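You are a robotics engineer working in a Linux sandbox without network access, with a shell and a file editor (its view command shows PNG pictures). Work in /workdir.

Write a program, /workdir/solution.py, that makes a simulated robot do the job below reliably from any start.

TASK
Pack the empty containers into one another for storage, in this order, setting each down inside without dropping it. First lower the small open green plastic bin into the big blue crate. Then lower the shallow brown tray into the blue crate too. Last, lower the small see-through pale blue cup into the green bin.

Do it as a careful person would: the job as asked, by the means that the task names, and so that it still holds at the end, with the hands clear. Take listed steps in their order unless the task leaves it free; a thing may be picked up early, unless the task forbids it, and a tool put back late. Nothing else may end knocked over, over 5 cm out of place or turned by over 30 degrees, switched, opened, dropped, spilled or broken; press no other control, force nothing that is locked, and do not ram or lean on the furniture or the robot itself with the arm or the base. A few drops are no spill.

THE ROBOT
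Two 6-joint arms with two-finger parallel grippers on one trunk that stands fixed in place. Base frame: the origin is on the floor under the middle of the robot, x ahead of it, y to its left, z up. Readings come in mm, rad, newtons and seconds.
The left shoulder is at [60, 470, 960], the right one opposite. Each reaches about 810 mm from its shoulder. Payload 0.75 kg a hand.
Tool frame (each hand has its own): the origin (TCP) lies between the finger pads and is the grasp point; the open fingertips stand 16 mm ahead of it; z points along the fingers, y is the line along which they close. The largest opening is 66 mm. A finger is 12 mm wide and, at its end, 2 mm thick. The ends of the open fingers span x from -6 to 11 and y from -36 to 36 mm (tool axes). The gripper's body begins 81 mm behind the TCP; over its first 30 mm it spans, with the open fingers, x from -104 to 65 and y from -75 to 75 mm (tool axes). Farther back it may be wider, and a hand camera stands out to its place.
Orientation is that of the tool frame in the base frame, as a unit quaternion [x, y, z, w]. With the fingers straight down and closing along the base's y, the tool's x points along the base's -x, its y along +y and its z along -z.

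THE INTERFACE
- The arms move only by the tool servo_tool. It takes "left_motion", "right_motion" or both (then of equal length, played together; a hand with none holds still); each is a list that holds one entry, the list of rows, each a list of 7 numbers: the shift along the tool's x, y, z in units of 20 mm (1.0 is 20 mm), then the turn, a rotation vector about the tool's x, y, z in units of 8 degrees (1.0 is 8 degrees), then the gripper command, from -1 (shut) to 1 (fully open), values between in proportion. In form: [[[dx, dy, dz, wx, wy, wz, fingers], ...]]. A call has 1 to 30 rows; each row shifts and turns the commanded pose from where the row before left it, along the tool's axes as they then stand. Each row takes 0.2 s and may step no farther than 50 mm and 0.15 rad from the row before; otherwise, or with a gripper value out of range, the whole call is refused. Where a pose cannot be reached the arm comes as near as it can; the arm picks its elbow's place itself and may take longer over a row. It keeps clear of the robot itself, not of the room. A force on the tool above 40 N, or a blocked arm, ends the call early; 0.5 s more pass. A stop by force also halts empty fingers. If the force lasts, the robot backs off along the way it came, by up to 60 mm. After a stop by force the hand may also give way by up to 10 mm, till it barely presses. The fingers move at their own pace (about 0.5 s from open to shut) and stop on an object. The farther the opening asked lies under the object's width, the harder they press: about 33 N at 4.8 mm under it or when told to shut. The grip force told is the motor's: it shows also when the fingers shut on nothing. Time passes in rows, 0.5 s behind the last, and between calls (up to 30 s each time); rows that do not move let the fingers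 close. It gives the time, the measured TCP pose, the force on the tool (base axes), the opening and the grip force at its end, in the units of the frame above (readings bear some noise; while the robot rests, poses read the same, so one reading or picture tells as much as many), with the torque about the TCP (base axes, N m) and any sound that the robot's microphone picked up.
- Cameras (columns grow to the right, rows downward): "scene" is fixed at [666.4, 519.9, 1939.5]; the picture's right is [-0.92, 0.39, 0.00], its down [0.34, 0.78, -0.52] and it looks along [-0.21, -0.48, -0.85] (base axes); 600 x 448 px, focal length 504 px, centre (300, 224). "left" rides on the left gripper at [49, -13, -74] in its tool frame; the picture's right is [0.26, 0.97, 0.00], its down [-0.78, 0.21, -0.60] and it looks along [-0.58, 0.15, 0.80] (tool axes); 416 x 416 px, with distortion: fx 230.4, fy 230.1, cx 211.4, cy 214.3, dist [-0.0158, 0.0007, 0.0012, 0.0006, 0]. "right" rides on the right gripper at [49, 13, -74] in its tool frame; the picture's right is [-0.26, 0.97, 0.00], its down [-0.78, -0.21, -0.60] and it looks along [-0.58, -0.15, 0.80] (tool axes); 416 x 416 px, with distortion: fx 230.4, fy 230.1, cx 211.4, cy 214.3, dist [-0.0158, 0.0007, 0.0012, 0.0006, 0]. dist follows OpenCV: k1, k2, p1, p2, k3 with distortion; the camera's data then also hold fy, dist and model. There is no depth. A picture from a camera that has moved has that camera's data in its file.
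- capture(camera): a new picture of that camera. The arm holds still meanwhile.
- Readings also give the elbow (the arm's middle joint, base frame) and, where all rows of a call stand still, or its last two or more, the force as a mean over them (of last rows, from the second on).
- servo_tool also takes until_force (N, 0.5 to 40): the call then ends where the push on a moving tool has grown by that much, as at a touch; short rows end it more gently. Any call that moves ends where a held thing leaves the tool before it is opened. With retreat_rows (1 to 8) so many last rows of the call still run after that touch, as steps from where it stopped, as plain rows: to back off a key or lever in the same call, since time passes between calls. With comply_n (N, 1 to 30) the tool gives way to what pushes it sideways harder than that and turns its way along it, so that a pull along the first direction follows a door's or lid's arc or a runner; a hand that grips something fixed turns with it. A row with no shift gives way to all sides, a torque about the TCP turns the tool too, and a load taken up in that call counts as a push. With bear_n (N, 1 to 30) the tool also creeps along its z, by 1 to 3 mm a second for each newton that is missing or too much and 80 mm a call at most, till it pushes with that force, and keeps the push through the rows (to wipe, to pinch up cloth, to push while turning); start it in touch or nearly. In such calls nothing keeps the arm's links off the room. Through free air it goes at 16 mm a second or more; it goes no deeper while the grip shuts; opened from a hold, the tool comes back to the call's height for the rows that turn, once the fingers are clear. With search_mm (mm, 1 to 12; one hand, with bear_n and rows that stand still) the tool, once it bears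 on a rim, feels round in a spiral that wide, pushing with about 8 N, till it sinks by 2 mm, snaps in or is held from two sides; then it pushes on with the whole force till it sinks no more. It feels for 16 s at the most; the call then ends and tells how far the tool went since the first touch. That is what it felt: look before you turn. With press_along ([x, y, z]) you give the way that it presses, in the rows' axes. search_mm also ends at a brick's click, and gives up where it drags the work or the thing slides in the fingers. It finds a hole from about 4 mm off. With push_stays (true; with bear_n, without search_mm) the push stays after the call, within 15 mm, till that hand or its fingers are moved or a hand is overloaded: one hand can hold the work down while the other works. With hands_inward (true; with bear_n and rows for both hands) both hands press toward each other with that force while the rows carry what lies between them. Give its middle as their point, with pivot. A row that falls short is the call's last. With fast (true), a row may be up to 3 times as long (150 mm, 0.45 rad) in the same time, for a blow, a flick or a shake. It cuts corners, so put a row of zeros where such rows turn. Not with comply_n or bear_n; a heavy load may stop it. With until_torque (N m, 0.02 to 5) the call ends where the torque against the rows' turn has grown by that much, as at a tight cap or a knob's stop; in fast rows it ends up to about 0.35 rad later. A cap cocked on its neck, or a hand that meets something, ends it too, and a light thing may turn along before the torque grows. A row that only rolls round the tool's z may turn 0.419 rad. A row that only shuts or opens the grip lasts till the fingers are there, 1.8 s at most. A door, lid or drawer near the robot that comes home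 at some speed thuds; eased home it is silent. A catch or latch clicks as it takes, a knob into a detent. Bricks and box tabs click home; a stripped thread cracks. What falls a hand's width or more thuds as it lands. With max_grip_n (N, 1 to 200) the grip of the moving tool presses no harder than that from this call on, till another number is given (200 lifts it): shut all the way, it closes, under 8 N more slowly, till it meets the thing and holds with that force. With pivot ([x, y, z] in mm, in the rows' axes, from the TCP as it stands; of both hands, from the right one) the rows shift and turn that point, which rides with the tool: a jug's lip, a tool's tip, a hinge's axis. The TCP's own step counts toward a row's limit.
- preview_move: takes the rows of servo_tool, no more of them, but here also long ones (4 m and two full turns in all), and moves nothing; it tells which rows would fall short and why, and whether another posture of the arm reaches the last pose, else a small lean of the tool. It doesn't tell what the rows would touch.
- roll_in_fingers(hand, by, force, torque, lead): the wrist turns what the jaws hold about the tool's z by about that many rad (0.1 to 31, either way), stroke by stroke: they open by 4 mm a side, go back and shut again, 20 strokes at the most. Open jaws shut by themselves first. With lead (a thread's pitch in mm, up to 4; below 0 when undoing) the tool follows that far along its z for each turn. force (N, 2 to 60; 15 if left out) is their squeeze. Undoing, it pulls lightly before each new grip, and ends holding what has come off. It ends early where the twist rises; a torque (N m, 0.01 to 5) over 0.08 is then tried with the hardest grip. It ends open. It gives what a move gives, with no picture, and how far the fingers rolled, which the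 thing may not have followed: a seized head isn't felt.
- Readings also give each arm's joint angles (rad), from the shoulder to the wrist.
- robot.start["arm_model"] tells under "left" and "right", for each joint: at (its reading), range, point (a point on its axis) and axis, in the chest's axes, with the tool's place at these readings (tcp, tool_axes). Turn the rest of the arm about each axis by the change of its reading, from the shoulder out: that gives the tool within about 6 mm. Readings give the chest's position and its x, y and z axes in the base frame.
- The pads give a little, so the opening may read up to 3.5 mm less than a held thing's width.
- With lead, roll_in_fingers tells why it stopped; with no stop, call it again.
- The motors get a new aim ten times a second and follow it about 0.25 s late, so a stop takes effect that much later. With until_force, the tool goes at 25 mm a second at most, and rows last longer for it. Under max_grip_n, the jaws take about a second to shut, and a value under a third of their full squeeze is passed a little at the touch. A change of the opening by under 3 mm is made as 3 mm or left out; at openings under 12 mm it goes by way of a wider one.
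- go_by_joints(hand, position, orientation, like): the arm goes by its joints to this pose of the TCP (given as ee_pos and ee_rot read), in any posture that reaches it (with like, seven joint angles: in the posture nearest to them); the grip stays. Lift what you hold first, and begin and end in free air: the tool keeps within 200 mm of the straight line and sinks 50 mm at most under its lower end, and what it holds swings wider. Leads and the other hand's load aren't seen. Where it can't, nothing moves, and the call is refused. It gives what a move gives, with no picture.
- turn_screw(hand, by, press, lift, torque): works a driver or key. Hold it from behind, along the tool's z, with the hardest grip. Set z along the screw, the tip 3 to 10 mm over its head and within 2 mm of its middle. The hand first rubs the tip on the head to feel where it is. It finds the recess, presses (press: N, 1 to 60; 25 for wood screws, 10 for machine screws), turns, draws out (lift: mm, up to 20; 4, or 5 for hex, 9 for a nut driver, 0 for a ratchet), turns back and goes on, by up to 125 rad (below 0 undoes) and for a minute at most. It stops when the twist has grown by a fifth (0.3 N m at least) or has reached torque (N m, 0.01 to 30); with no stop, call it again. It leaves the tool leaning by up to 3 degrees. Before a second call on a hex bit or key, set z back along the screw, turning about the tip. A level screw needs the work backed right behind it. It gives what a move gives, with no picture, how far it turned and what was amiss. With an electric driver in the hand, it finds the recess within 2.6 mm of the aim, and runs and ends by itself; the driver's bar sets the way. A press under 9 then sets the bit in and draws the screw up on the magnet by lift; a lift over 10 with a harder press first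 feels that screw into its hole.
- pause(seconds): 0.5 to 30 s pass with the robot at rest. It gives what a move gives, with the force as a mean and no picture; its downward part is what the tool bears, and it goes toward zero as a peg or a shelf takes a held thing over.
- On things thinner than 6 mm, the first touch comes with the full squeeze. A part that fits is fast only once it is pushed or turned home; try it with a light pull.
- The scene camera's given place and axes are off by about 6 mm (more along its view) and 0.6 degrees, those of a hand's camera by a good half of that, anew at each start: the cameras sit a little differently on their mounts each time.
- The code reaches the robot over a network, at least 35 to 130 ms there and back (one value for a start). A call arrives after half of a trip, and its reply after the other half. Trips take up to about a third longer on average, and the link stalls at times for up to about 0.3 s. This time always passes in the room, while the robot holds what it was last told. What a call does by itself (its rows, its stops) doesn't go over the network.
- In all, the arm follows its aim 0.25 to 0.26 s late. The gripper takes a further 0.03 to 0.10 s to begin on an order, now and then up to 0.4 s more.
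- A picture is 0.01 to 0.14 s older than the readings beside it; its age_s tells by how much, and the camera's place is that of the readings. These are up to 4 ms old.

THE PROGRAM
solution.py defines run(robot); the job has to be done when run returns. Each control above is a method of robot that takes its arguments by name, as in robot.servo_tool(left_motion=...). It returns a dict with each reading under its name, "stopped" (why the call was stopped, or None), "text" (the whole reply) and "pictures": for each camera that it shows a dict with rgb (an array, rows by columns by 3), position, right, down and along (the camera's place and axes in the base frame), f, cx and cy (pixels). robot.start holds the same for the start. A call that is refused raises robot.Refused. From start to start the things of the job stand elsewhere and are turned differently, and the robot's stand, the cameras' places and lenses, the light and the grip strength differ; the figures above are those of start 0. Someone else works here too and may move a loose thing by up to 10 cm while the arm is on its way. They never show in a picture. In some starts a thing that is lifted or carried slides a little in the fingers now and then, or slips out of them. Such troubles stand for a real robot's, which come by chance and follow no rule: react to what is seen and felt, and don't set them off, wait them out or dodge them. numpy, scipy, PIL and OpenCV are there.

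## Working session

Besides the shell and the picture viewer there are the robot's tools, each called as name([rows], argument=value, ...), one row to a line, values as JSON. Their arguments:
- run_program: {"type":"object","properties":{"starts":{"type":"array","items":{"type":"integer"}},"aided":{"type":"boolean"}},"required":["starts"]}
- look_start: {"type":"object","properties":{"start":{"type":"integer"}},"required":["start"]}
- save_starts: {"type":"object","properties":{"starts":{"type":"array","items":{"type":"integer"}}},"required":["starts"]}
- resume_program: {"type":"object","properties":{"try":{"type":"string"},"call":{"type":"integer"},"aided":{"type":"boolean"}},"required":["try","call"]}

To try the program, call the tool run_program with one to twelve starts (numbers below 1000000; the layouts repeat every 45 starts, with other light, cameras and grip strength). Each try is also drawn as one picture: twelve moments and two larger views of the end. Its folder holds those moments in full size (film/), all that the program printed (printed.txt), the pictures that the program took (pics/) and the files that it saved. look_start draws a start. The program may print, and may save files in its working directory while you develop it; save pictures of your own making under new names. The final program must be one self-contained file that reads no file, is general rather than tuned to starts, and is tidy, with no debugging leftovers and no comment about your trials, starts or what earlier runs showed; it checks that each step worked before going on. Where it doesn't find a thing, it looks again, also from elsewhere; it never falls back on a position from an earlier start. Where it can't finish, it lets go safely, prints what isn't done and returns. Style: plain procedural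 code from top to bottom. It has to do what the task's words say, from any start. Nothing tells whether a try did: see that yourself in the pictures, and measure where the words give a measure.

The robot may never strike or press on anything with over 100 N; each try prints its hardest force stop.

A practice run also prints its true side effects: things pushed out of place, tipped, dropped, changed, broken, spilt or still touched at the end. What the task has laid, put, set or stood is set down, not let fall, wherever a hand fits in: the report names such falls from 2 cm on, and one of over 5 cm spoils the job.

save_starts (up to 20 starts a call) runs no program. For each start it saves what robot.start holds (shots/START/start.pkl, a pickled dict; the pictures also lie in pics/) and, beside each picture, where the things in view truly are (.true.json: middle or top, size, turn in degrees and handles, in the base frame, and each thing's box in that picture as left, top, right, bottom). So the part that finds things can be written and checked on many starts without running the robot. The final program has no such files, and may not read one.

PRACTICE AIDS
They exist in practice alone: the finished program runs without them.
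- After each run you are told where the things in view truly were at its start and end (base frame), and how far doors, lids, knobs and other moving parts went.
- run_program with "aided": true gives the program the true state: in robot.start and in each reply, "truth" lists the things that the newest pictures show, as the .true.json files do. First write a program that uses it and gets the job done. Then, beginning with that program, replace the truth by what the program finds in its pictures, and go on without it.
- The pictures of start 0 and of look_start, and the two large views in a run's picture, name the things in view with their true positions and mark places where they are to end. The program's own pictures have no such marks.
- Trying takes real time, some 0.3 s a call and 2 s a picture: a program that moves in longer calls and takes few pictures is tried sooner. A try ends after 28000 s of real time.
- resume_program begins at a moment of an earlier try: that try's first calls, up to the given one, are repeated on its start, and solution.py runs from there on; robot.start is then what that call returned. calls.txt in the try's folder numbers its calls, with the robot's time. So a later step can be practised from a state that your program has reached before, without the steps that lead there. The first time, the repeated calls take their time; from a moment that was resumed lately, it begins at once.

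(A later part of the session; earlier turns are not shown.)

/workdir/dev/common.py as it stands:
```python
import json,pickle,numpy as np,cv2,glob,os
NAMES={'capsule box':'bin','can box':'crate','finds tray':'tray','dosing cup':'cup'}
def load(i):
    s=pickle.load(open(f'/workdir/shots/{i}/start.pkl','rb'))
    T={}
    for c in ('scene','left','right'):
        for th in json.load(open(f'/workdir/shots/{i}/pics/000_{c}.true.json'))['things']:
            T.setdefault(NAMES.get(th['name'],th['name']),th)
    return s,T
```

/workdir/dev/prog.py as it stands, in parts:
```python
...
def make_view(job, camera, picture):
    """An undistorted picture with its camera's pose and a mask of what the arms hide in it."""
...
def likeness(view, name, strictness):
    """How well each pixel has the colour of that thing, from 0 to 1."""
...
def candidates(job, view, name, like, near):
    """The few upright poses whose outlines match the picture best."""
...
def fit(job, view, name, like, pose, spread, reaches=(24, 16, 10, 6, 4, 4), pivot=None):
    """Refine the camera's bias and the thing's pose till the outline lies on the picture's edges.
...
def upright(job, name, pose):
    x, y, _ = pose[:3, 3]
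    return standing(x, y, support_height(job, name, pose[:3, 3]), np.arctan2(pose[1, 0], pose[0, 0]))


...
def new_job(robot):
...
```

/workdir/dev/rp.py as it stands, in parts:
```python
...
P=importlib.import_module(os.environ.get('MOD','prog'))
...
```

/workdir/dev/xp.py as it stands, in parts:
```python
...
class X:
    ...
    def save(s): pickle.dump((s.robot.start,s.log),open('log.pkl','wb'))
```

run_program(starts=[1003,2011,3027,4040,5059,6072,7081,8096,9104,10117,11138,12149], aided=false)

```text
start 1003: the program ran to its end; ended at 218 s after 129 calls; force stops 0; side effects: none; picture: runs/023_start1003/film.png
truly, at the start (base frame, mm): capsule box middle [401.0, -357.0, 935.0], turned 139.0 degrees; can box middle [492.0, 46.0, 994.0], turned 87.0 degrees; finds tray middle [501.0, 352.0, 921.0], turned -70.0 degrees; dosing cup middle [573.0, -397.0, 939.0], turned 51.0 degrees; freshener button middle [618.0, -622.0, 1079.0], slid to -0.0 (shut 0.0, open 4.0); scouring sponge middle [628.0, 349.0, 987.0]; air freshener middle [618.0, -622.0, 989.0], turned -125.0 degrees; dish cloth middle [641.0, 349.0, 953.0], its own corners [[640.0, 397.0, 946.0], [634.0, 391.0, 947.0], [569.0, 376.0, 941.0], [585.0, 381.0, 950.0]], 38% lying open; sponge middle [625.0, 340.0, 928.0]; tap spout middle [731.0, 536.0, 1105.0], turned to -37.0 degrees (shut -37.0, open 20.0)
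truly, at the end (base frame, mm): capsule box middle [509.0, -39.0, 943.0], turned 177.0 degrees; can box middle [492.0, 46.0, 994.0], turned 87.0 degrees; finds tray middle [470.0, 142.0, 925.0], turned 3.0 degrees; dosing cup middle [526.0, -41.0, 951.0], turned 52.0 degrees; freshener button middle [618.0, -622.0, 1079.0], slid to -0.0 (shut 0.0, open 4.0); scouring sponge middle [628.0, 349.0, 987.0]; air freshener middle [618.0, -622.0, 989.0], turned -125.0 degrees; dish cloth middle [641.0, 349.0, 953.0], its own corners [[640.0, 397.0, 946.0], [634.0, 391.0, 947.0], [569.0, 376.0, 941.0], [585.0, 381.0, 950.0]], 38% lying open; sponge middle [625.0, 340.0, 928.0]
truly, parts that move: freshener button slides from 0 (shut) to 4 (open) mm: -0 at the start, -0 to -0 on the way, -0 at the end; tap spout turns from -37 (shut) to 20 (open) degrees: -37 at the start, -37 to -37 on the way, -37 at the end; cold tap turns from 0 (shut) to 90 (open) degrees: 0 at the start, 0 to 0 on the way, 0 at the end; hot tap turns from 0 (shut) to 90 (open) degrees: -0 at the start, -0 to -0 on the way, -0 at the end; boiler spur switch turns from -10 (shut) to 10 (open) degrees: 10 at the start, 10 to 10 on the way, 10 at the end
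Setback in pack: it does not show where it was

start 2011: the program ran to its end; ended at 190 s after 120 calls; force stops 0; side effects: none; picture: runs/023_start2011/film.png
truly, at the start (base frame, mm): capsule box middle [366.0, -464.0, 935.0], turned 0.0 degrees; can box middle [508.0, -68.0, 994.0], turned 2.0 degrees; finds tray middle [460.0, 252.0, 921.0], turned -81.0 degrees; dosing cup middle [620.0, -313.0, 939.0], turned 17.0 degrees; freshener button middle [618.0, -722.0, 1079.0], slid to -0.0 (shut 0.0, open 4.0); scouring sponge middle [628.0, 249.0, 987.0]; tap spout middle [731.0, 436.0, 1105.0], turned to -37.0 degrees (shut -37.0, open 20.0); air freshener middle [618.0, -722.0, 989.0], turned -125.0 degrees
truly, at the end (base frame, mm): capsule box middle [572.0, -108.0, 943.0], turned 56.0 degrees; can box middle [508.0, -68.0, 994.0], turned 2.0 degrees; finds tray middle [435.0, -45.0, 925.0], turned -122.0 degrees; dosing cup middle [578.0, -92.0, 951.0], turned 7.0 degrees; freshener button middle [618.0, -722.0, 1079.0], slid to -0.0 (shut 0.0, open 4.0); scouring sponge middle [628.0, 249.0, 987.0]; tap spout middle [731.0, 436.0, 1105.0], turned to -37.0 degrees (shut -37.0, open 20.0); air freshener middle [618.0, -722.0, 989.0], turned -125.0 degrees
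truly, parts that move: freshener button slides from 0 (shut) to 4 (open) mm: -0 at the start, -0 to -0 on the way, -0 at the end; tap spout turns from -37 (shut) to 20 (open) degrees: -37 at the start, -37 to -37 on the way, -37 at the end; cold tap turns from 0 (shut) to 90 (open) degrees: 0 at the start, 0 to 0 on the way, 0 at the end; hot tap turns from 0 (shut) to 90 (open) degrees: -0 at the start, -0 to -0 on the way, -0 at the end; room light switch turns from -10 (shut) to 10 (open) degrees: 10 at the start, 10 to 10 on the way, 10 at the end; boiler spur switch turns from -10 (shut) to 10 (open) degrees: 10 at the start, 10 to 10 on the way, 10 at the end

start 3027: the program ran to its end; ended at 205 s after 129 calls; force stops 0; side effects: none; picture: runs/023_start3027/film.png
truly, at the start (base frame, mm): capsule box middle [452.0, -322.0, 935.0], turned 74.0 degrees; can box middle [502.0, 30.0, 994.0], turned -3.0 degrees; finds tray middle [412.0, 363.0, 921.0], turned 80.0 degrees; dosing cup middle [593.0, -294.0, 939.0], turned -13.0 degrees; freshener button middle [618.0, -622.0, 1079.0], slid to -0.0 (shut 0.0, open 4.0); scouring sponge middle [628.0, 349.0, 987.0]; air freshener middle [618.0, -622.0, 989.0], turned -125.0 degrees; dish cloth middle [641.0, 349.0, 953.0], its own corners [[640.0, 397.0, 946.0], [634.0, 391.0, 947.0], [569.0, 376.0, 941.0], [585.0, 381.0, 950.0]], 38% lying open; sponge middle [625.0, 340.0, 928.0]; tap spout middle [731.0, 536.0, 1105.0], turned to -37.0 degrees (shut -37.0, open 20.0)
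truly, at the end (base frame, mm): capsule box middle [570.0, -8.0, 943.0], turned 71.0 degrees; can box middle [502.0, 30.0, 994.0], turned -3.0 degrees; finds tray middle [403.0, 82.0, 925.0], turned -93.0 degrees; dosing cup middle [564.0, -24.0, 951.0], turned -8.0 degrees; freshener button middle [618.0, -622.0, 1079.0], slid to -0.0 (shut 0.0, open 4.0); air freshener middle [618.0, -622.0, 989.0], turned -125.0 degrees; scouring sponge middle [628.0, 349.0, 987.0]; dish cloth middle [641.0, 349.0, 953.0], its own corners [[640.0, 397.0, 946.0], [634.0, 391.0, 947.0], [569.0, 376.0, 941.0], [585.0, 381.0, 950.0]], 38% lying open; sponge middle [625.0, 340.0, 928.0]; tap spout middle [731.0, 536.0, 1105.0], turned to -37.0 degrees (shut -37.0, open 20.0)
truly, parts that move: freshener button slides from 0 (shut) to 4 (open) mm: -0 at the start, -0 to -0 on the way, -0 at the end; tap spout turns from -37 (shut) to 20 (open) degrees: -37 at the start, -37 to -37 on the way, -37 at the end; cold tap turns from 0 (shut) to 90 (open) degrees: 0 at the start, 0 to 0 on the way, 0 at the end
Setback in pack: it does not show where it was

start 4040: the program ran to its end; ended at 184 s after 122 calls; force stops 0; side effects: none; picture: runs/023_start4040/film.png
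truly, at the start (base frame, mm): capsule box middle [410.0, -305.0, 935.0], turned 15.0 degrees; can box middle [470.0, -13.0, 994.0], turned -90.0 degrees; finds tray middle [450.0, 288.0, 921.0], turned 88.0 degrees; dosing cup middle [565.0, -263.0, 939.0], turned -165.0 degrees; freshener button middle [568.0, -672.0, 1079.0], slid to -0.0 (shut 0.0, open 4.0); scouring sponge middle [578.0, 299.0, 987.0]; air freshener middle [568.0, -672.0, 989.0], turned -125.0 degrees; tap spout middle [681.0, 486.0, 1105.0], turned to -37.0 degrees (shut -37.0, open 20.0); dish cloth middle [591.0, 299.0, 953.0], its own corners [[590.0, 347.0, 946.0], [584.0, 341.0, 947.0], [519.0, 326.0, 941.0], [535.0, 331.0, 950.0]], 38% lying open; sponge middle [575.0, 290.0, 928.0]; liner pack middle [705.0, -605.0, 1099.0]; caddy lid middle [715.0, -600.0, 1080.0], turned -122.0 degrees
truly, at the end (base frame, mm): capsule box middle [493.0, -94.0, 943.0], turned -2.0 degrees; can box middle [470.0, -13.0, 994.0], turned -90.0 degrees; finds tray middle [441.0, 91.0, 925.0], turned 180.0 degrees; dosing cup middle [510.0, -90.0, 951.0], turned 139.0 degrees; freshener button middle [568.0, -672.0, 1079.0], slid to -0.0 (shut 0.0, open 4.0); scouring sponge middle [578.0, 299.0, 987.0]; tap spout middle [681.0, 486.0, 1105.0], turned to -37.0 degrees (shut -37.0, open 20.0); air freshener middle [568.0, -672.0, 989.0], turned -125.0 degrees; dish cloth middle [591.0, 299.0, 953.0], its own corners [[590.0, 347.0, 946.0], [584.0, 341.0, 947.0], [519.0, 326.0, 941.0], [535.0, 331.0, 950.0]], 38% lying open; sponge middle [575.0, 290.0, 928.0]; liner pack middle [705.0, -605.0, 1099.0]; caddy lid middle [715.0, -600.0, 1080.0], turned -122.0 degrees
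truly, parts that move: freshener button slides from 0 (shut) to 4 (open) mm: -0 at the start, -0 to -0 on the way, -0 at the end; tap spout turns from -37 (shut) to 20 (open) degrees: -37 at the start, -37 to -37 on the way, -37 at the end; cold tap turns from 0 (shut) to 90 (open) degrees: 0 at the start, 0 to 0 on the way, 0 at the end; hot tap turns from 0 (shut) to 90 (open) degrees: -0 at the start, -0 to -0 on the way, -0 at the end; boiler spur switch turns from -10 (shut) to 10 (open) degrees: 10 at the start, 10 to 10 on the way, 10 at the end; room light switch turns from -10 (shut) to 10 (open) degrees: 10 at the start, 10 to 10 on the way, 10 at the end

start 5059: the program ran to its end; ended at 191 s after 127 calls; force stops 0; side effects: none; picture: runs/023_start5059/film.png
truly, at the start (base frame, mm): capsule box middle [401.0, -343.0, 935.0], turned 84.0 degrees; can box middle [470.0, -13.0, 994.0], turned -90.0 degrees; finds tray middle [381.0, 309.0, 921.0], turned -91.0 degrees; dosing cup middle [565.0, -388.0, 939.0], turned 52.0 degrees; freshener button middle [568.0, -672.0, 1079.0], slid to -0.0 (shut 0.0, open 4.0); scouring sponge middle [578.0, 299.0, 987.0]; air freshener middle [568.0, -672.0, 989.0], turned -125.0 degrees; tap spout middle [681.0, 486.0, 1105.0], turned to -37.0 degrees (shut -37.0, open 20.0); dish cloth middle [591.0, 299.0, 953.0], its own corners [[590.0, 347.0, 946.0], [584.0, 341.0, 947.0], [519.0, 326.0, 941.0], [535.0, 331.0, 950.0]], 38% lying open; sponge middle [575.0, 290.0, 928.0]; liner pack middle [705.0, -605.0, 1099.0]; caddy lid middle [715.0, -600.0, 1080.0], turned -122.0 degrees
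truly, at the end (base frame, mm): capsule box middle [434.0, -100.0, 943.0], turned -1.0 degrees; can box middle [470.0, -13.0, 994.0], turned -90.0 degrees; finds tray middle [450.0, 92.0, 925.0], turned -2.0 degrees; dosing cup middle [451.0, -112.0, 951.0], turned 23.0 degrees; freshener button middle [568.0, -672.0, 1079.0], slid to -0.0 (shut 0.0, open 4.0); scouring sponge middle [578.0, 299.0, 987.0]; air freshener middle [568.0, -672.0, 989.0], turned -125.0 degrees; tap spout middle [681.0, 486.0, 1105.0], turned to -37.0 degrees (shut -37.0, open 20.0); dish cloth middle [591.0, 299.0, 953.0], its own corners [[590.0, 347.0, 946.0], [584.0, 341.0, 947.0], [519.0, 326.0, 941.0], [535.0, 331.0, 950.0]], 38% lying open; sponge middle [575.0, 290.0, 928.0]; liner pack middle [705.0, -605.0, 1099.0]; caddy lid middle [715.0, -600.0, 1080.0], turned -122.0 degrees
truly, parts that move: freshener button slides from 0 (shut) to 4 (open) mm: -0 at the start, -0 to -0 on the way, -0 at the end; tap spout turns from -37 (shut) to 20 (open) degrees: -37 at the start, -37 to -37 on the way, -37 at the end; cold tap turns from 0 (shut) to 90 (open) degrees: 0 at the start, 0 to 0 on the way, 0 at the end; hot tap turns from 0 (shut) to 90 (open) degrees: -0 at the start, -0 to -0 on the way, -0 at the end; room light switch turns from -10 (shut) to 10 (open) degrees: 10 at the start, 10 to 10 on the way, 10 at the end
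Setback in pack: it is not where it was

start 6072: the program ran to its end; ended at 180 s after 119 calls; force stops 0; side effects: none; picture: runs/023_start6072/film.png
truly, at the start (base frame, mm): capsule box middle [382.0, -361.0, 935.0], turned -81.0 degrees; can box middle [404.0, -17.0, 994.0], turned -7.0 degrees; finds tray middle [440.0, 322.0, 921.0], turned 42.0 degrees; dosing cup middle [589.0, -297.0, 939.0], turned -32.0 degrees; freshener button middle [618.0, -622.0, 1079.0], slid to -0.0 (shut 0.0, open 4.0); scouring sponge middle [628.0, 349.0, 987.0]; air freshener middle [618.0, -622.0, 989.0], turned -125.0 degrees; dish cloth middle [641.0, 349.0, 953.0], its own corners [[640.0, 397.0, 946.0], [634.0, 391.0, 947.0], [569.0, 376.0, 941.0], [585.0, 381.0, 950.0]], 38% lying open; sponge middle [625.0, 340.0, 928.0]; tap spout middle [731.0, 536.0, 1105.0], turned to -37.0 degrees (shut -37.0, open 20.0)
truly, at the end (base frame, mm): capsule box middle [480.0, -70.0, 943.0], turned -96.0 degrees; can box middle [404.0, -17.0, 994.0], turned -7.0 degrees; finds tray middle [333.0, 36.0, 925.0], turned 83.0 degrees; dosing cup middle [485.0, -50.0, 951.0], turned 8.0 degrees; freshener button middle [618.0, -622.0, 1079.0], slid to -0.0 (shut 0.0, open 4.0); scouring sponge middle [628.0, 349.0, 987.0]; air freshener middle [618.0, -622.0, 989.0], turned -125.0 degrees; dish cloth middle [641.0, 349.0, 953.0], its own corners [[640.0, 397.0, 946.0], [634.0, 391.0, 947.0], [569.0, 376.0, 941.0], [585.0, 381.0, 950.0]], 38% lying open; sponge middle [625.0, 340.0, 928.0]
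truly, parts that move: freshener button slides from 0 (shut) to 4 (open) mm: -0 at the start, -0 to -0 on the way, -0 at the end; tap spout turns from -37 (shut) to 20 (open) degrees: -37 at the start, -37 to -37 on the way, -37 at the end; cold tap turns from 0 (shut) to 90 (open) degrees: 0 at the start, 0 to 0 on the way, 0 at the end

start 7081: the program ran to its end; ended at 213 s after 127 calls; force stops 1, the hardest at 40 N; side effects: none; picture: runs/023_start7081/film.png
truly, at the start (base frame, mm): capsule box middle [464.0, -365.0, 935.0], turned 8.0 degrees; can box middle [523.0, -76.0, 994.0], turned 93.0 degrees; finds tray middle [457.0, 312.0, 921.0], turned 87.0 degrees; dosing cup middle [647.0, -443.0, 939.0], turned 166.0 degrees; freshener button middle [668.0, -672.0, 1079.0], slid to -0.0 (shut 0.0, open 4.0); scouring sponge middle [678.0, 299.0, 987.0]
truly, at the end (base frame, mm): capsule box middle [492.0, -152.0, 943.0], turned -87.0 degrees; can box middle [523.0, -76.0, 994.0], turned 93.0 degrees; finds tray middle [543.0, 16.0, 925.0], turned 5.0 degrees; dosing cup middle [494.0, -172.0, 951.0], turned 116.0 degrees; freshener button middle [668.0, -672.0, 1079.0], slid to -0.0 (shut 0.0, open 4.0); air freshener middle [668.0, -672.0, 989.0], turned -125.0 degrees
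truly, parts that move: freshener button slides from 0 (shut) to 4 (open) mm: -0 at the start, -0 to -0 on the way, -0 at the end; second filling valve turns from 0 (shut) to 90 (open) degrees: -0 at the start, -0 to -0 on the way, -0 at the end; tap spout turns from -37 (shut) to 20 (open) degrees: -37 at the start, -37 to -37 on the way, -37 at the end; boiler spur switch turns from -10 (shut) to 10 (open) degrees: 10 at the start, 10 to 10 on the way, 10 at the end; cold tap turns from 0 (shut) to 90 (open) degrees: 0 at the start, 0 to 0 on the way, 0 at the end
Setback in pack: stopped in row 11 (left hand): the force on the tool passed its limit at 40 N (the readings are from after the stop); the commanded pose is now the measured one
Setback in pack: it does not show where it was

start 8096: the program ran to its end; ended at 25 s after 13 calls; force stops 0; side effects: none; picture: runs/023_start8096/film.png
truly, at the start (base frame, mm): capsule box middle [395.0, -343.0, 935.0], turned -119.0 degrees; can box middle [470.0, 87.0, 994.0], turned -90.0 degrees; finds tray middle [377.0, 368.0, 921.0], turned 0.0 degrees; dosing cup middle [563.0, -236.0, 939.0], turned 18.0 degrees; freshener button middle [568.0, -572.0, 1079.0], slid to -0.0 (shut 0.0, open 4.0); air freshener middle [568.0, -572.0, 989.0], turned -125.0 degrees; scouring sponge middle [578.0, 399.0, 987.0]; dish cloth middle [591.0, 399.0, 953.0], its own corners [[590.0, 447.0, 946.0], [584.0, 441.0, 947.0], [519.0, 426.0, 941.0], [535.0, 431.0, 950.0]], 38% lying open; sponge middle [575.0, 390.0, 928.0]; tap spout middle [681.0, 586.0, 1105.0], turned to -37.0 degrees (shut -37.0, open 20.0); lid middle [632.0, 303.0, 997.0], turned -100.0 degrees; liner pack middle [705.0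, -505.0, 1099.0]; caddy lid middle [715.0, -500.0, 1080.0], turned -122.0 degrees; pine oil bottle middle [632.0, 303.0, 959.0], turned -100.0 degrees
truly, at the end (base frame, mm): capsule box middle [395.0, -343.0, 935.0], turned -119.0 degrees; can box middle [470.0, 87.0, 994.0], turned -90.0 degrees; finds tray middle [377.0, 368.0, 921.0], turned 0.0 degrees; dosing cup middle [563.0, -236.0, 939.0], turned 18.0 degrees; freshener button middle [568.0, -572.0, 1079.0], slid to -0.0 (shut 0.0, open 4.0); air freshener middle [568.0, -572.0, 989.0], turned -125.0 degrees; scouring sponge middle [578.0, 399.0, 987.0]; dish cloth middle [591.0, 399.0, 953.0], its own corners [[590.0, 447.0, 946.0], [584.0, 441.0, 947.0], [519.0, 426.0, 941.0], [535.0, 431.0, 950.0]], 38% lying open; sponge middle [575.0, 390.0, 928.0]; tap spout middle [681.0, 586.0, 1105.0], turned to -37.0 degrees (shut -37.0, open 20.0); lid middle [632.0, 303.0, 997.0], turned -100.0 degrees; liner pack middle [705.0, -505.0, 1099.0]; caddy lid middle [715.0, -500.0, 1080.0], turned -122.0 degrees; pine oil bottle middle [632.0, 303.0, 959.0], turned -100.0 degrees
truly, parts that move: freshener button slides from 0 (shut) to 4 (open) mm: -0 at the start, -0 to -0 on the way, -0 at the end; tap spout turns from -37 (shut) to 20 (open) degrees: -37 at the start, -37 to -37 on the way, -37 at the end; first filling valve turns from 0 (shut) to 90 (open) degrees: -0 at the start, -0 to -0 on the way, -0 at the end
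Not done: the bin is not in the crate.
Not done: the tray is not in the crate.
Not done: the cup is not in the bin.

start 9104: the program ran to its end; ended at 193 s after 127 calls; force stops 0; side effects: none; picture: runs/023_start9104/film.png
truly, at the start (base frame, mm): capsule box middle [421.0, -323.0, 935.0], turned 64.0 degrees; can box middle [538.0, 84.0, 994.0], turned 4.0 degrees; finds tray middle [497.0, 439.0, 921.0], turned 168.0 degrees; dosing cup middle [639.0, -209.0, 939.0], turned 95.0 degrees; freshener button middle [668.0, -572.0, 1079.0], slid to -0.0 (shut 0.0, open 4.0); scouring sponge middle [678.0, 399.0, 987.0]; air freshener middle [668.0, -572.0, 989.0], turned -125.0 degrees; sponge middle [675.0, 390.0, 928.0]; dish cloth middle [691.0, 399.0, 953.0], its own corners [[690.0, 447.0, 946.0], [684.0, 441.0, 947.0], [619.0, 426.0, 941.0], [635.0, 431.0, 950.0]], 38% lying open
truly, at the end (base frame, mm): capsule box middle [522.0, 20.0, 943.0], turned -179.0 degrees; can box middle [538.0, 84.0, 994.0], turned 4.0 degrees; finds tray middle [583.0, 167.0, 925.0], turned 180.0 degrees; dosing cup middle [525.0, 1.0, 951.0], turned 107.0 degrees; freshener button middle [668.0, -572.0, 1079.0], slid to -0.0 (shut 0.0, open 4.0); air freshener middle [668.0, -572.0, 989.0], turned -125.0 degrees; scouring sponge middle [678.0, 399.0, 987.0]; sponge middle [675.0, 390.0, 928.0]; dish cloth middle [691.0, 399.0, 953.0], its own corners [[690.0, 447.0, 946.0], [684.0, 441.0, 947.0], [619.0, 426.0, 941.0], [635.0, 431.0, 950.0]], 38% lying open
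truly, parts that move: freshener button slides from 0 (shut) to 4 (open) mm: -0 at the start, -0 to -0 on the way, -0 at the end; tap spout turns from -37 (shut) to 20 (open) degrees: -37 at the start, -37 to -37 on the way, -37 at the end; cold tap turns from 0 (shut) to 90 (open) degrees: 0 at the start, 0 to 0 on the way, 0 at the end; hot tap turns from 0 (shut) to 90 (open) degrees: -0 at the start, -0 to -0 on the way, -0 at the end; boiler spur switch turns from -10 (shut) to 10 (open) degrees: 10 at the start, 10 to 10 on the way, 10 at the end; room light switch turns from -10 (shut) to 10 (open) degrees: 10 at the start, 10 to 10 on the way, 10 at the end
Setback in pack: it is not where it was

start 10117: the program ran to its end; ended at 187 s after 120 calls; force stops 0; side effects: none; picture: runs/023_start10117/film.png
truly, at the start (base frame, mm): capsule box middle [405.0, -320.0, 935.0], turned -170.0 degrees; can box middle [405.0, 41.0, 994.0], turned 100.0 degrees; finds tray middle [439.0, 338.0, 921.0], turned -171.0 degrees; dosing cup middle [568.0, -316.0, 939.0], turned 136.0 degrees; freshener button middle [618.0, -622.0, 1079.0], slid to -0.0 (shut 0.0, open 4.0); scouring sponge middle [628.0, 349.0, 987.0]; air freshener middle [618.0, -622.0, 989.0], turned -125.0 degrees; dish cloth middle [641.0, 349.0, 953.0], its own corners [[640.0, 397.0, 946.0], [634.0, 391.0, 947.0], [569.0, 376.0, 941.0], [585.0, 381.0, 950.0]], 38% lying open; sponge middle [625.0, 340.0, 928.0]; tap spout middle [731.0, 536.0, 1105.0], turned to -37.0 degrees (shut -37.0, open 20.0)
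truly, at the end (base frame, mm): capsule box middle [450.0, -25.0, 943.0], turned -164.0 degrees; can box middle [405.0, 41.0, 994.0], turned 100.0 degrees; finds tray middle [351.0, 114.0, 925.0], turned 15.0 degrees; dosing cup middle [467.0, -31.0, 951.0], turned 141.0 degrees; freshener button middle [618.0, -622.0, 1079.0], slid to -0.0 (shut 0.0, open 4.0); air freshener middle [618.0, -622.0, 989.0], turned -125.0 degrees; scouring sponge middle [628.0, 349.0, 987.0]; dish cloth middle [641.0, 349.0, 953.0], its own corners [[640.0, 397.0, 946.0], [634.0, 391.0, 947.0], [569.0, 376.0, 941.0], [585.0, 381.0, 950.0]], 38% lying open; sponge middle [625.0, 340.0, 928.0]
truly, parts that move: freshener button slides from 0 (shut) to 4 (open) mm: -0 at the start, -0 to -0 on the way, -0 at the end; tap spout turns from -37 (shut) to 20 (open) degrees: -37 at the start, -37 to -37 on the way, -37 at the end; cold tap turns from 0 (shut) to 90 (open) degrees: 0 at the start, 0 to 0 on the way, 0 at the end; room light switch turns from -10 (shut) to 10 (open) degrees: 10 at the start, 10 to 10 on the way, 10 at the end

start 11138: the program ran to its end; ended at 174 s after 115 calls; force stops 0; side effects: none; picture: runs/023_start11138/film.png
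truly, at the start (base frame, mm): capsule box middle [411.0, -661.0, 935.0], turned 83.0 degrees; can box middle [550.0, -257.0, 994.0], turned -179.0 degrees; finds tray middle [498.0, 60.0, 921.0], turned -81.0 degrees; dosing cup middle [586.0, -582.0, 939.0], turned -38.0 degrees
truly, at the end (base frame, mm): capsule box middle [474.0, -226.0, 943.0], turned -100.0 degrees; can box middle [549.0, -257.0, 994.0], turned -179.0 degrees; finds tray middle [651.0, -256.0, 925.0], turned -87.0 degrees; dosing cup middle [475.0, -210.0, 951.0], turned 47.0 degrees
truly, parts that move: tap spout turns from -37 (shut) to 20 (open) degrees: -37 at the start, -37 to -37 on the way, -37 at the end; cold tap turns from 0 (shut) to 90 (open) degrees: 0 at the start, 0 to 0 on the way, 0 at the end; hot tap turns from 0 (shut) to 90 (open) degrees: -0 at the start, -0 to -0 on the way, -0 at the end; boiler spur switch turns from -10 (shut) to 10 (open) degrees: 10 at the start, 10 to 10 on the way, 10 at the end; freshener button slides from 0 (shut) to 4 (open) mm: -0 at the start, -0 to -0 on the way, -0 at the end

start 12149: the program ran to its end; ended at 193 s after 123 calls; force stops 0; side effects: none; picture: runs/023_start12149/film.png
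truly, at the start (base frame, mm): capsule box middle [474.0, -257.0, 935.0], turned 4.0 degrees; can box middle [570.0, 87.0, 994.0], turned -90.0 degrees; finds tray middle [494.0, 425.0, 921.0], turned -164.0 degrees; dosing cup middle [653.0, -241.0, 939.0], turned 157.0 degrees; freshener button middle [668.0, -572.0, 1079.0], slid to -0.0 (shut 0.0, open 4.0); air freshener middle [668.0, -572.0, 989.0], turned -125.0 degrees; scouring sponge middle [678.0, 399.0, 987.0]; sponge middle [675.0, 390.0, 928.0]
truly, at the end (base frame, mm): capsule box middle [570.0, 6.0, 943.0], turned -9.0 degrees; can box middle [570.0, 87.0, 994.0], turned -90.0 degrees; finds tray middle [616.0, 175.0, 925.0], turned -170.0 degrees; dosing cup middle [569.0, -10.0, 951.0], turned 153.0 degrees; freshener button middle [668.0, -572.0, 1079.0], slid to -0.0 (shut 0.0, open 4.0); air freshener middle [668.0, -572.0, 989.0], turned -125.0 degrees; scouring sponge middle [678.0, 399.0, 987.0]
truly, parts that move: freshener button slides from 0 (shut) to 4 (open) mm: -0 at the start, -0 to -0 on the way, -0 at the end; tap spout turns from -37 (shut) to 20 (open) degrees: -37 at the start, -37 to -37 on the way, -37 at the end; cold tap turns from 0 (shut) to 90 (open) degrees: 0 at the start, 0 to 0 on the way, 0 at the end; boiler spur switch turns from -10 (shut) to 10 (open) degrees: 10 at the start, 10 to 10 on the way, 10 at the end; room light switch turns from -10 (shut) to 10 (open) degrees: 10 at the start, 10 to 10 on the way, 10 at the end
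```

View /workdir/runs/023_start8096/film.png

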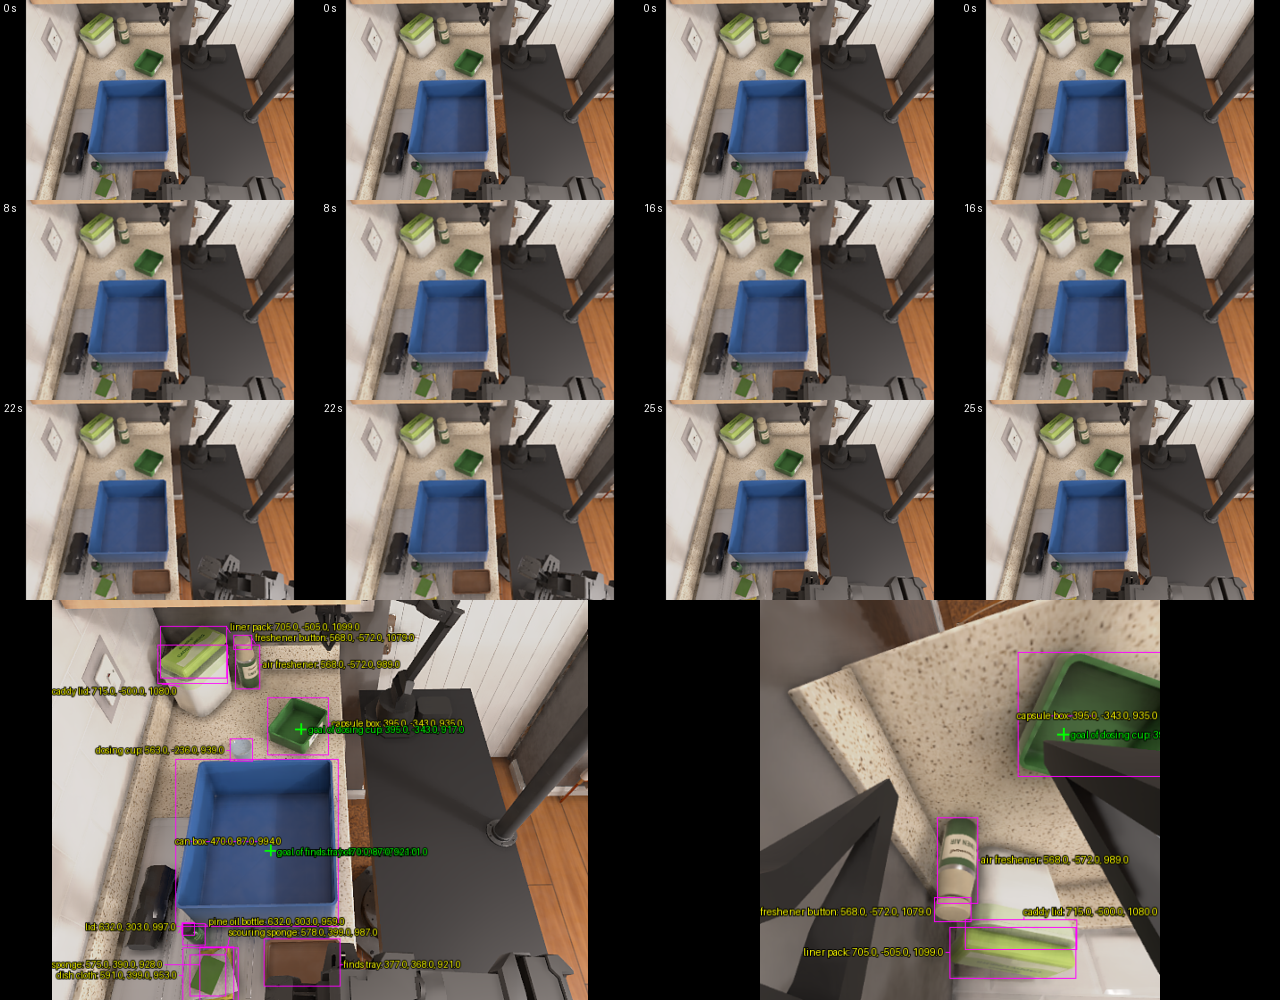

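```bash
cd /workdir && ls runs/023_start8096/pics; cat runs/023_start8096/calls.txt; python3 - <<'E'
from PIL import Image
import glob
fs=sorted(glob.glob('/workdir/runs/023_start8096/pics/*.png'))
W=Image.new('RGB',(600*3,448*3))
for i,f in enumerate(fs): W.paste(Image.open(f).convert('RGB'),((i%3)*600,(i//3)*448))
W.save('/tmp/m8096.png'); print(fs)
E
cat dev/t3.py; cat dev/sub.py
```

```text
000_left.json
000_left.png
000_right.json
000_right.png
000_scene.json
000_scene.png
001_scene.json
001_scene.png
003_right.json
003_right.png
007_left.json
007_left.png
011_right.json
011_right.png
015_left.json
015_left.png
1 0.2 s capture
2 3.5 s servo_tool
3 3.6 s capture
4 7.5 s servo_tool
5 10.8 s servo_tool
6 10.8 s capture
7 15.6 s servo_tool
8 17.6 s servo_tool
9 17.6 s capture
10 19.5 s servo_tool
11 21.5 s servo_tool
12 21.5 s capture
13 24.7 s servo_tool
['/workdir/runs/023_start8096/pics/000_left.png', '/workdir/runs/023_start8096/pics/000_right.png', '/workdir/runs/023_start8096/pics/000_scene.png', '/workdir/runs/023_start8096/pics/001_scene.png', '/workdir/runs/023_start8096/pics/003_right.png', '/workdir/runs/023_start8096/pics/007_left.png', '/workdir/runs/023_start8096/pics/011_right.png', '/workdir/runs/023_start8096/pics/015_left.png']
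import sys,pickle,types,json,numpy as np
import prog as P
from common import NAMES
from multiprocessing import Pool
def tpose(t): return P.standing(*t['centre'][:2],t['foot_top_z'][0],np.radians(t['yaw']))
def one(st):
    import glob
    s=pickle.load(open(f'/workdir/shots/{st}/start.pkl','rb')); job=P.new_job(types.SimpleNamespace(start=s))
    f=[x for x in glob.glob(f'/workdir/shots/{st}/**/*scene*.true.json',recursive=True)][0]; T=json.load(open(f)); T=T if isinstance(T,list) else T.get('things',T)
    T={NAMES.get(t['name']):t for t in T}
    v=P.make_view(job,'scene',s['pictures']['scene']); o={}
    for n in P.SHAPES:
        r=P.detect(job,v,n)
        if n=='crate' and r is None: print(st,[(q['count'],q['share'],q['strain'],q['vagueness']) for p in P.candidates(job,v,n,P.likeness(v,n),None) if (q:=P.fit(job,v,n,P.likeness(v,n),P.upright(job,n,p),(100,100,3,.004,.004,.6)))]); return dict.fromkeys(P.SHAPES)
        if n=='crate':
            P.adopt_bias(job,v,r); job['where'][n]=r['pose']; off=r['pose'][:3,3]-tpose(T[n])[:3,3]; o[n]=(P.evidence(r),np.linalg.norm(off[:2])); continue
        o[n]=None if r is None else (P.evidence(r),np.linalg.norm((r['pose'][:3,3]-tpose(T[n])[:3,3]-off)[:2]) if n in T else 999)
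    return o
if __name__=='__main__':
    import os; ST=sorted(int(x) for x in os.listdir('/workdir/shots')); R=Pool(2).map(one,ST)
    for n in P.SHAPES: print(n,' '.join(f'{i}:-' if r[n] is None else f'{r[n][0]:.0f}/{r[n][1]:.0f}' for i,r in zip(ST,R)))
def sub(f,a,b):
    f='/workdir/dev/src/'+f; s=open(f).read(); assert a in s,(f,a); open(f,'w').write(s.replace(a,b))
def func(f,name,new):
    import re
    f='/workdir/dev/src/'+f; s=open(f).read(); a=s.index('def '+name+'(')
    m=re.search(r'\n\n\n(?=\S)',s[a:]); b=a+m.start()+1 if m else len(s)
    open(f,'w').write(s[:a]+new.strip('\n')+'\n'+s[b:])
```

View /tmp/m8096.png

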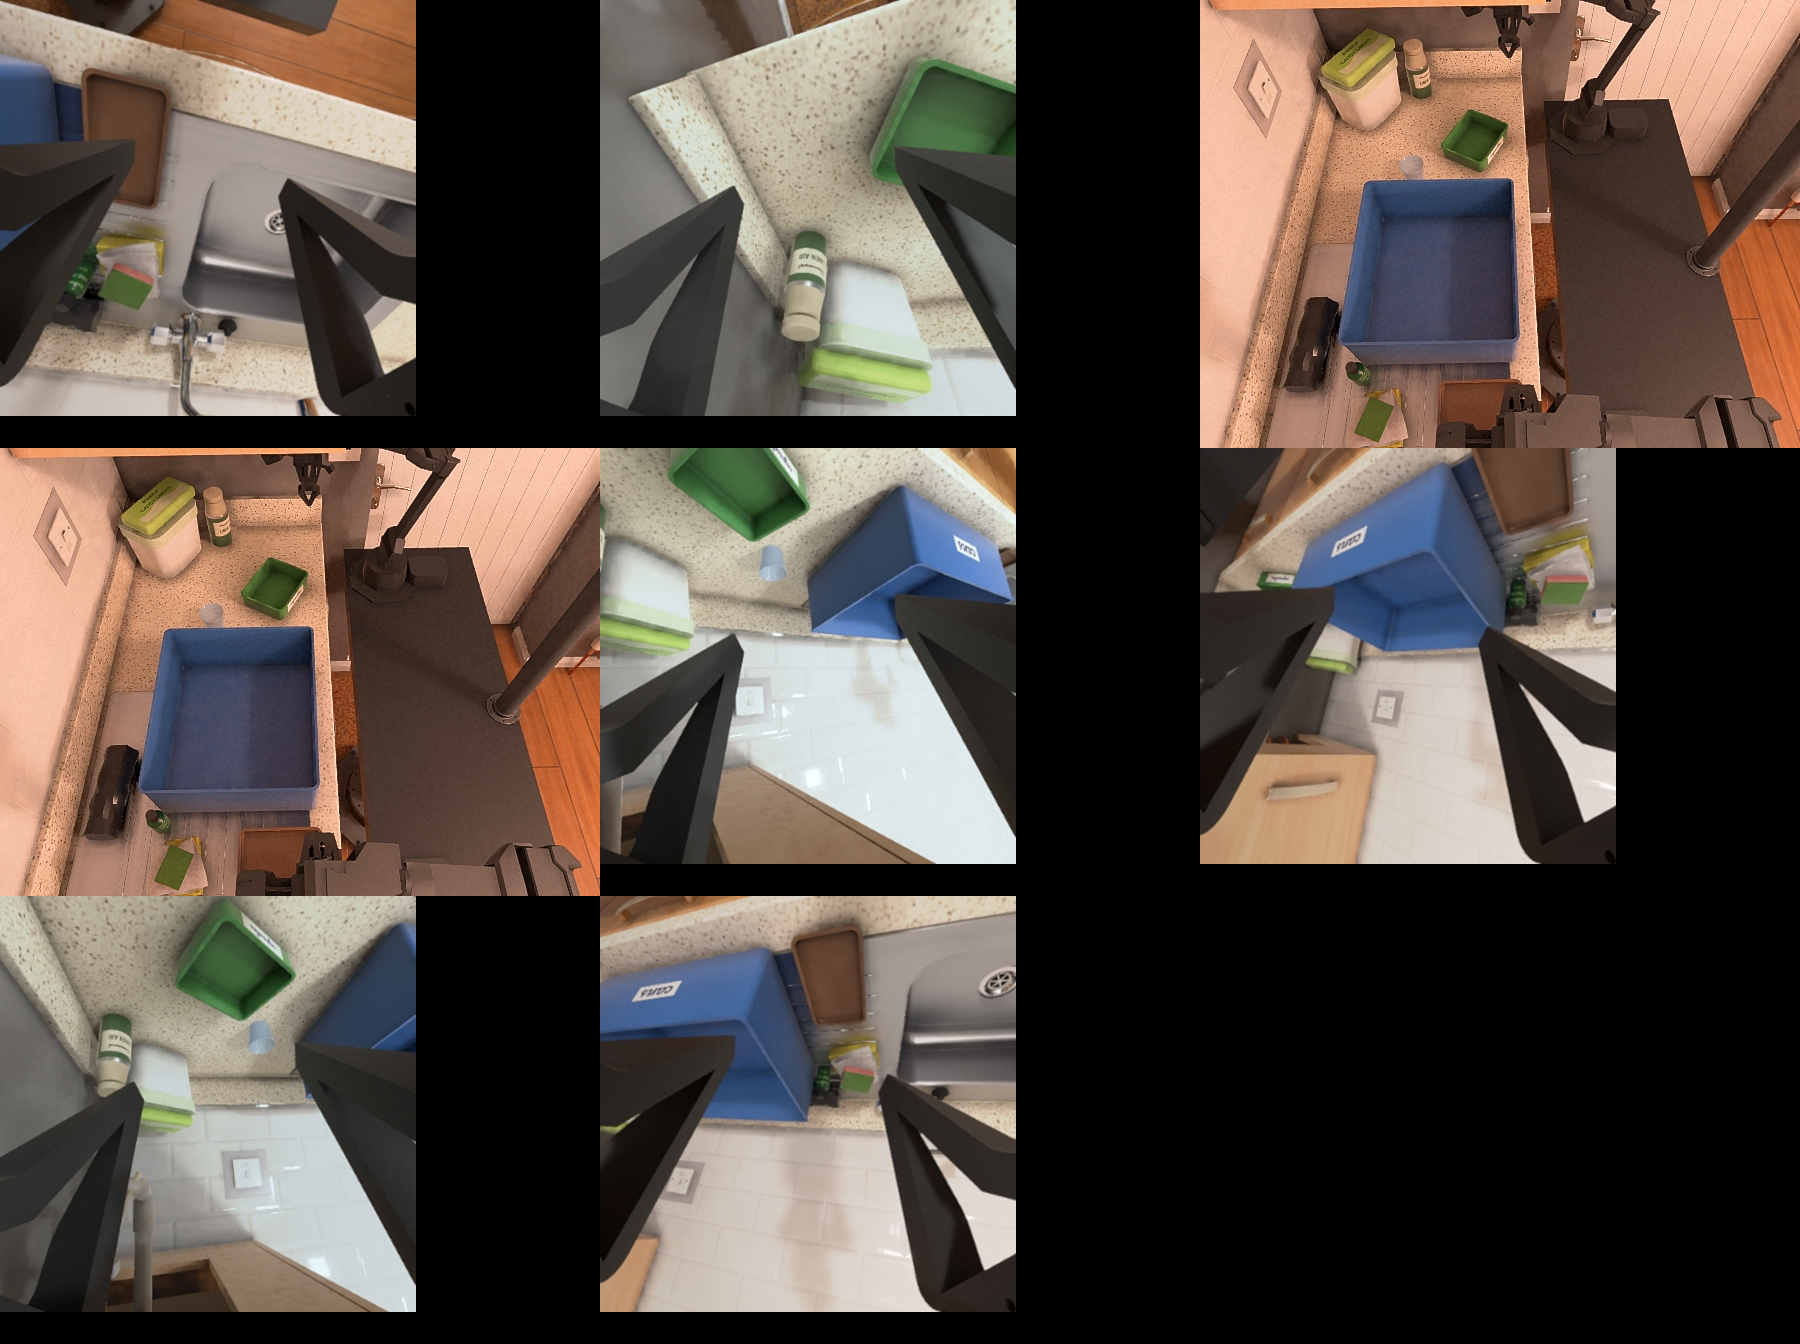

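save_starts(starts=[8096,7081,1003,3027,20001,20002,20003,20004,20005,20006,20007,20008,20009,20010,20011,20012,20013,20014,20015,20016])

```text
shots/8096: start.pkl, pics/000_scene.true.json, pics/000_right.true.json, pics/000_left.true.json
shots/7081: start.pkl, pics/000_scene.true.json, pics/000_right.true.json, pics/000_left.true.json
shots/1003: start.pkl, pics/000_scene.true.json, pics/000_right.true.json, pics/000_left.true.json
shots/3027: start.pkl, pics/000_scene.true.json, pics/000_right.true.json, pics/000_left.true.json
shots/20001: start.pkl, pics/000_scene.true.json, pics/000_right.true.json, pics/000_left.true.json
shots/20002: start.pkl, pics/000_scene.true.json, pics/000_right.true.json, pics/000_left.true.json
shots/20003: start.pkl, pics/000_scene.true.json, pics/000_right.true.json, pics/000_left.true.json
shots/20004: start.pkl, pics/000_scene.true.json, pics/000_right.true.json, pics/000_left.true.json
shots/20005: start.pkl, pics/000_scene.true.json, pics/000_right.true.json, pics/000_left.true.json
shots/20006: start.pkl, pics/000_scene.true.json, pics/000_right.true.json, pics/000_left.true.json
shots/20007: start.pkl, pics/000_scene.true.json, pics/000_right.true.json, pics/000_left.true.json
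shots/20008: start.pkl, pics/000_scene.true.json, pics/000_right.true.json, pics/000_left.true.json
shots/20009: start.pkl, pics/000_scene.true.json, pics/000_right.true.json, pics/000_left.true.json
shots/20010: start.pkl, pics/000_scene.true.json, pics/000_right.true.json, pics/000_left.true.json
shots/20011: start.pkl, pics/000_scene.true.json, pics/000_right.true.json, pics/000_left.true.json
shots/20012: start.pkl, pics/000_scene.true.json, pics/000_right.true.json, pics/000_left.true.json
shots/20013: start.pkl, pics/000_scene.true.json, pics/000_right.true.json, pics/000_left.true.json
shots/20014: start.pkl, pics/000_scene.true.json, pics/000_right.true.json, pics/000_left.true.json
shots/20015: start.pkl, pics/000_scene.true.json, pics/000_right.true.json, pics/000_left.true.json
shots/20016: start.pkl, pics/000_scene.true.json, pics/000_right.true.json, pics/000_left.true.json
```

```bash
cd /workdir/dev && cat > t30.py <<'E'
import sys,pickle,types,numpy as np
import prog as P
from PIL import Image
s=pickle.load(open('/workdir/shots/8096/start.pkl','rb')); job=P.new_job(types.SimpleNamespace(start=s))
print(job['gain'])
v=P.make_view(job,'scene',s['pictures']['scene'])
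im=np.clip(v['image'],0,255).astype(np.uint8); lk=(P.likeness(v,'crate',1)*255).astype(np.uint8)
Image.fromarray(np.hstack([im,np.dstack([lk]*3)])).save('/tmp/a.png')
n='crate'
for st in P.STRICTNESS:
  like=P.likeness(v,n,st)
  print(st,[(q and (q['count'],q['share'],q['strain'],q['vagueness'])) for p in P.candidates(job,v,n,like,None) for q in [P.fit(job,v,n,like,P.upright(job,n,p),(100,100,3,.004,.004,.6))]])
E
python3 t30.py; cat ../runs/023_start8096/pics/003_right.json; cat rp.py | head -50
```

```text
{'left': array([1.04      , 1.07065217, 1.09036145]), 'right': array([1.02970297, 1.00510204, 1.03428571]), 'scene': array([2.77333333, 2.55844156, 1.81      ])}
1.0 []
0.6 []
1.5 []
{"position": [104.5, -425.1, 1284.1], "right": [-0.5511, 0.8179, 0.165], "down": [0.2712, -0.0115, 0.9624], "along": [0.7891, 0.5752, -0.2155], "f": 230.4, "cx": 211.4, "cy": 214.3, "fy": 230.1, "dist": [-0.0158, 0.0007, 0.0012, 0.0006, 0], "model": "radial", "age_s": 0.043}# replay logged views with the present estimator: errors of hand-seen things (in the crate) and of held things
import sys,os,glob,pickle,types,importlib,numpy as np,cv2
P=importlib.import_module(os.environ.get('MOD','prog'))
if 'SH' in os.environ: P.ARM_DOUBT=(float(os.environ['SH']),)*2+P.ARM_DOUBT[2:]
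np.set_printoptions(precision=1,suppress=True,linewidth=200)
def tpose(t): return P.standing(*t['centre'][:2],t['foot_top_z'][0],np.radians(t['yaw']))
def replay(run):
    Vs=pickle.load(open(f'/workdir/runs/{run}/views.pkl','rb')); st=run.split('start')[1]
    s=pickle.load(open(f'/workdir/shots/{st}/start.pkl','rb'))
    job=P.new_job(types.SimpleNamespace(start=s)); cal={d:[] for d in P.SIDES}; E=dict(out=[],inside=[],held=[],miss=[]); off=0
    for k,V in enumerate(Vs):
        old=V['job']; job['reply']=old['reply']; cam=V['cam']; v=P.make_view(job,cam,V['pic'])
        job['held']=old['held'] and dict(old['held'])
        for n in P.GOES_INTO:
            if n not in old['where']: job['where'].pop(n,None)
            elif k and (n not in job['where'] or P.difference(n,old['where'][n],job['where'][n])>100): job['where'][n]=old['where'][n]
        if k==0:
            r=P.detect(job,v,'crate'); P.adopt_bias(job,v,r); job['where']['crate']=r['pose']; off=r['pose'][:3,3]-tpose(V['truth']['crate'])[:3,3]
        if cam!='scene' and len(cal[cam])<2:
            cal[cam].append(v)
            if len(cal[cam])==2:
                P.find_mount(job,[P.make_view(job,cam,s['pictures'][cam])]+cal[cam])
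                for w in cal[cam]:
                    r=P.best_fit(job,w,'crate',job['where']['crate'],(1,1,1,.002,.002,.002),reaches=(50,32,20,12,8,5,4))
                    if P.evidence(r,.4)>16: P.adopt_bias(job,w,r)
                    else: E['miss'].append(f'cal{k}')
            continue
        if job['held']:
            h=job['held']; t=V['truth'].get(h['name'])
            if t and cam!='scene': E['held'].append(np.linalg.norm((P.placed(P.tool_now(job,h['side'])@np.linalg.inv(h['grasp']),P.SHAPES[h['name']]['height']/2*P.UP[None])[0]-t['centre']-off)[:2]))
            continue
        if cam=='scene': continue
        sc=lambda n: (lambda px,d: np.linalg.norm(px[0]-(208,130))+1e4*(d[0]<0)+d[0])(*P.project(v,np.array([V['truth'][n]['centre']],float)))
        for n in sorted([n for n in P.GOES_INTO if n in V['truth']],key=sc)[:1]:
            if P.observe(job,v,n) is None: E['miss'].append(f'{n}{k}'); continue
            p=job['where'][n][:3,3]; E['inside' if P.within(job,'crate',p) else 'out'].append(np.linalg.norm((p-tpose(V['truth'][n])[:3,3]-off)[:2]))
    return E,off
if __name__=='__main__':
    from multiprocessing import Pool
    runs=[os.path.basename(d) for p in sys.argv[1:] for d in sorted(glob.glob(f'/workdir/runs/{p}*'))]
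    R=Pool(2).map(replay,runs)
    if 'V' in os.environ:
        for run,(E,off) in zip(runs,R): print(run,off,'out',np.max(E['out']).round(),'in',np.round(E['inside']),'held',np.round(E['held'][:4]),E['miss'])
    for k in ('out','inside','held'):
        X=np.hstack([E[k][:4] if k=='held' else E[k] for E,_ in R]); print(k,len(X),np.sqrt((X**2).mean()).round(1),np.percentile(X,[50,90,100]))
```

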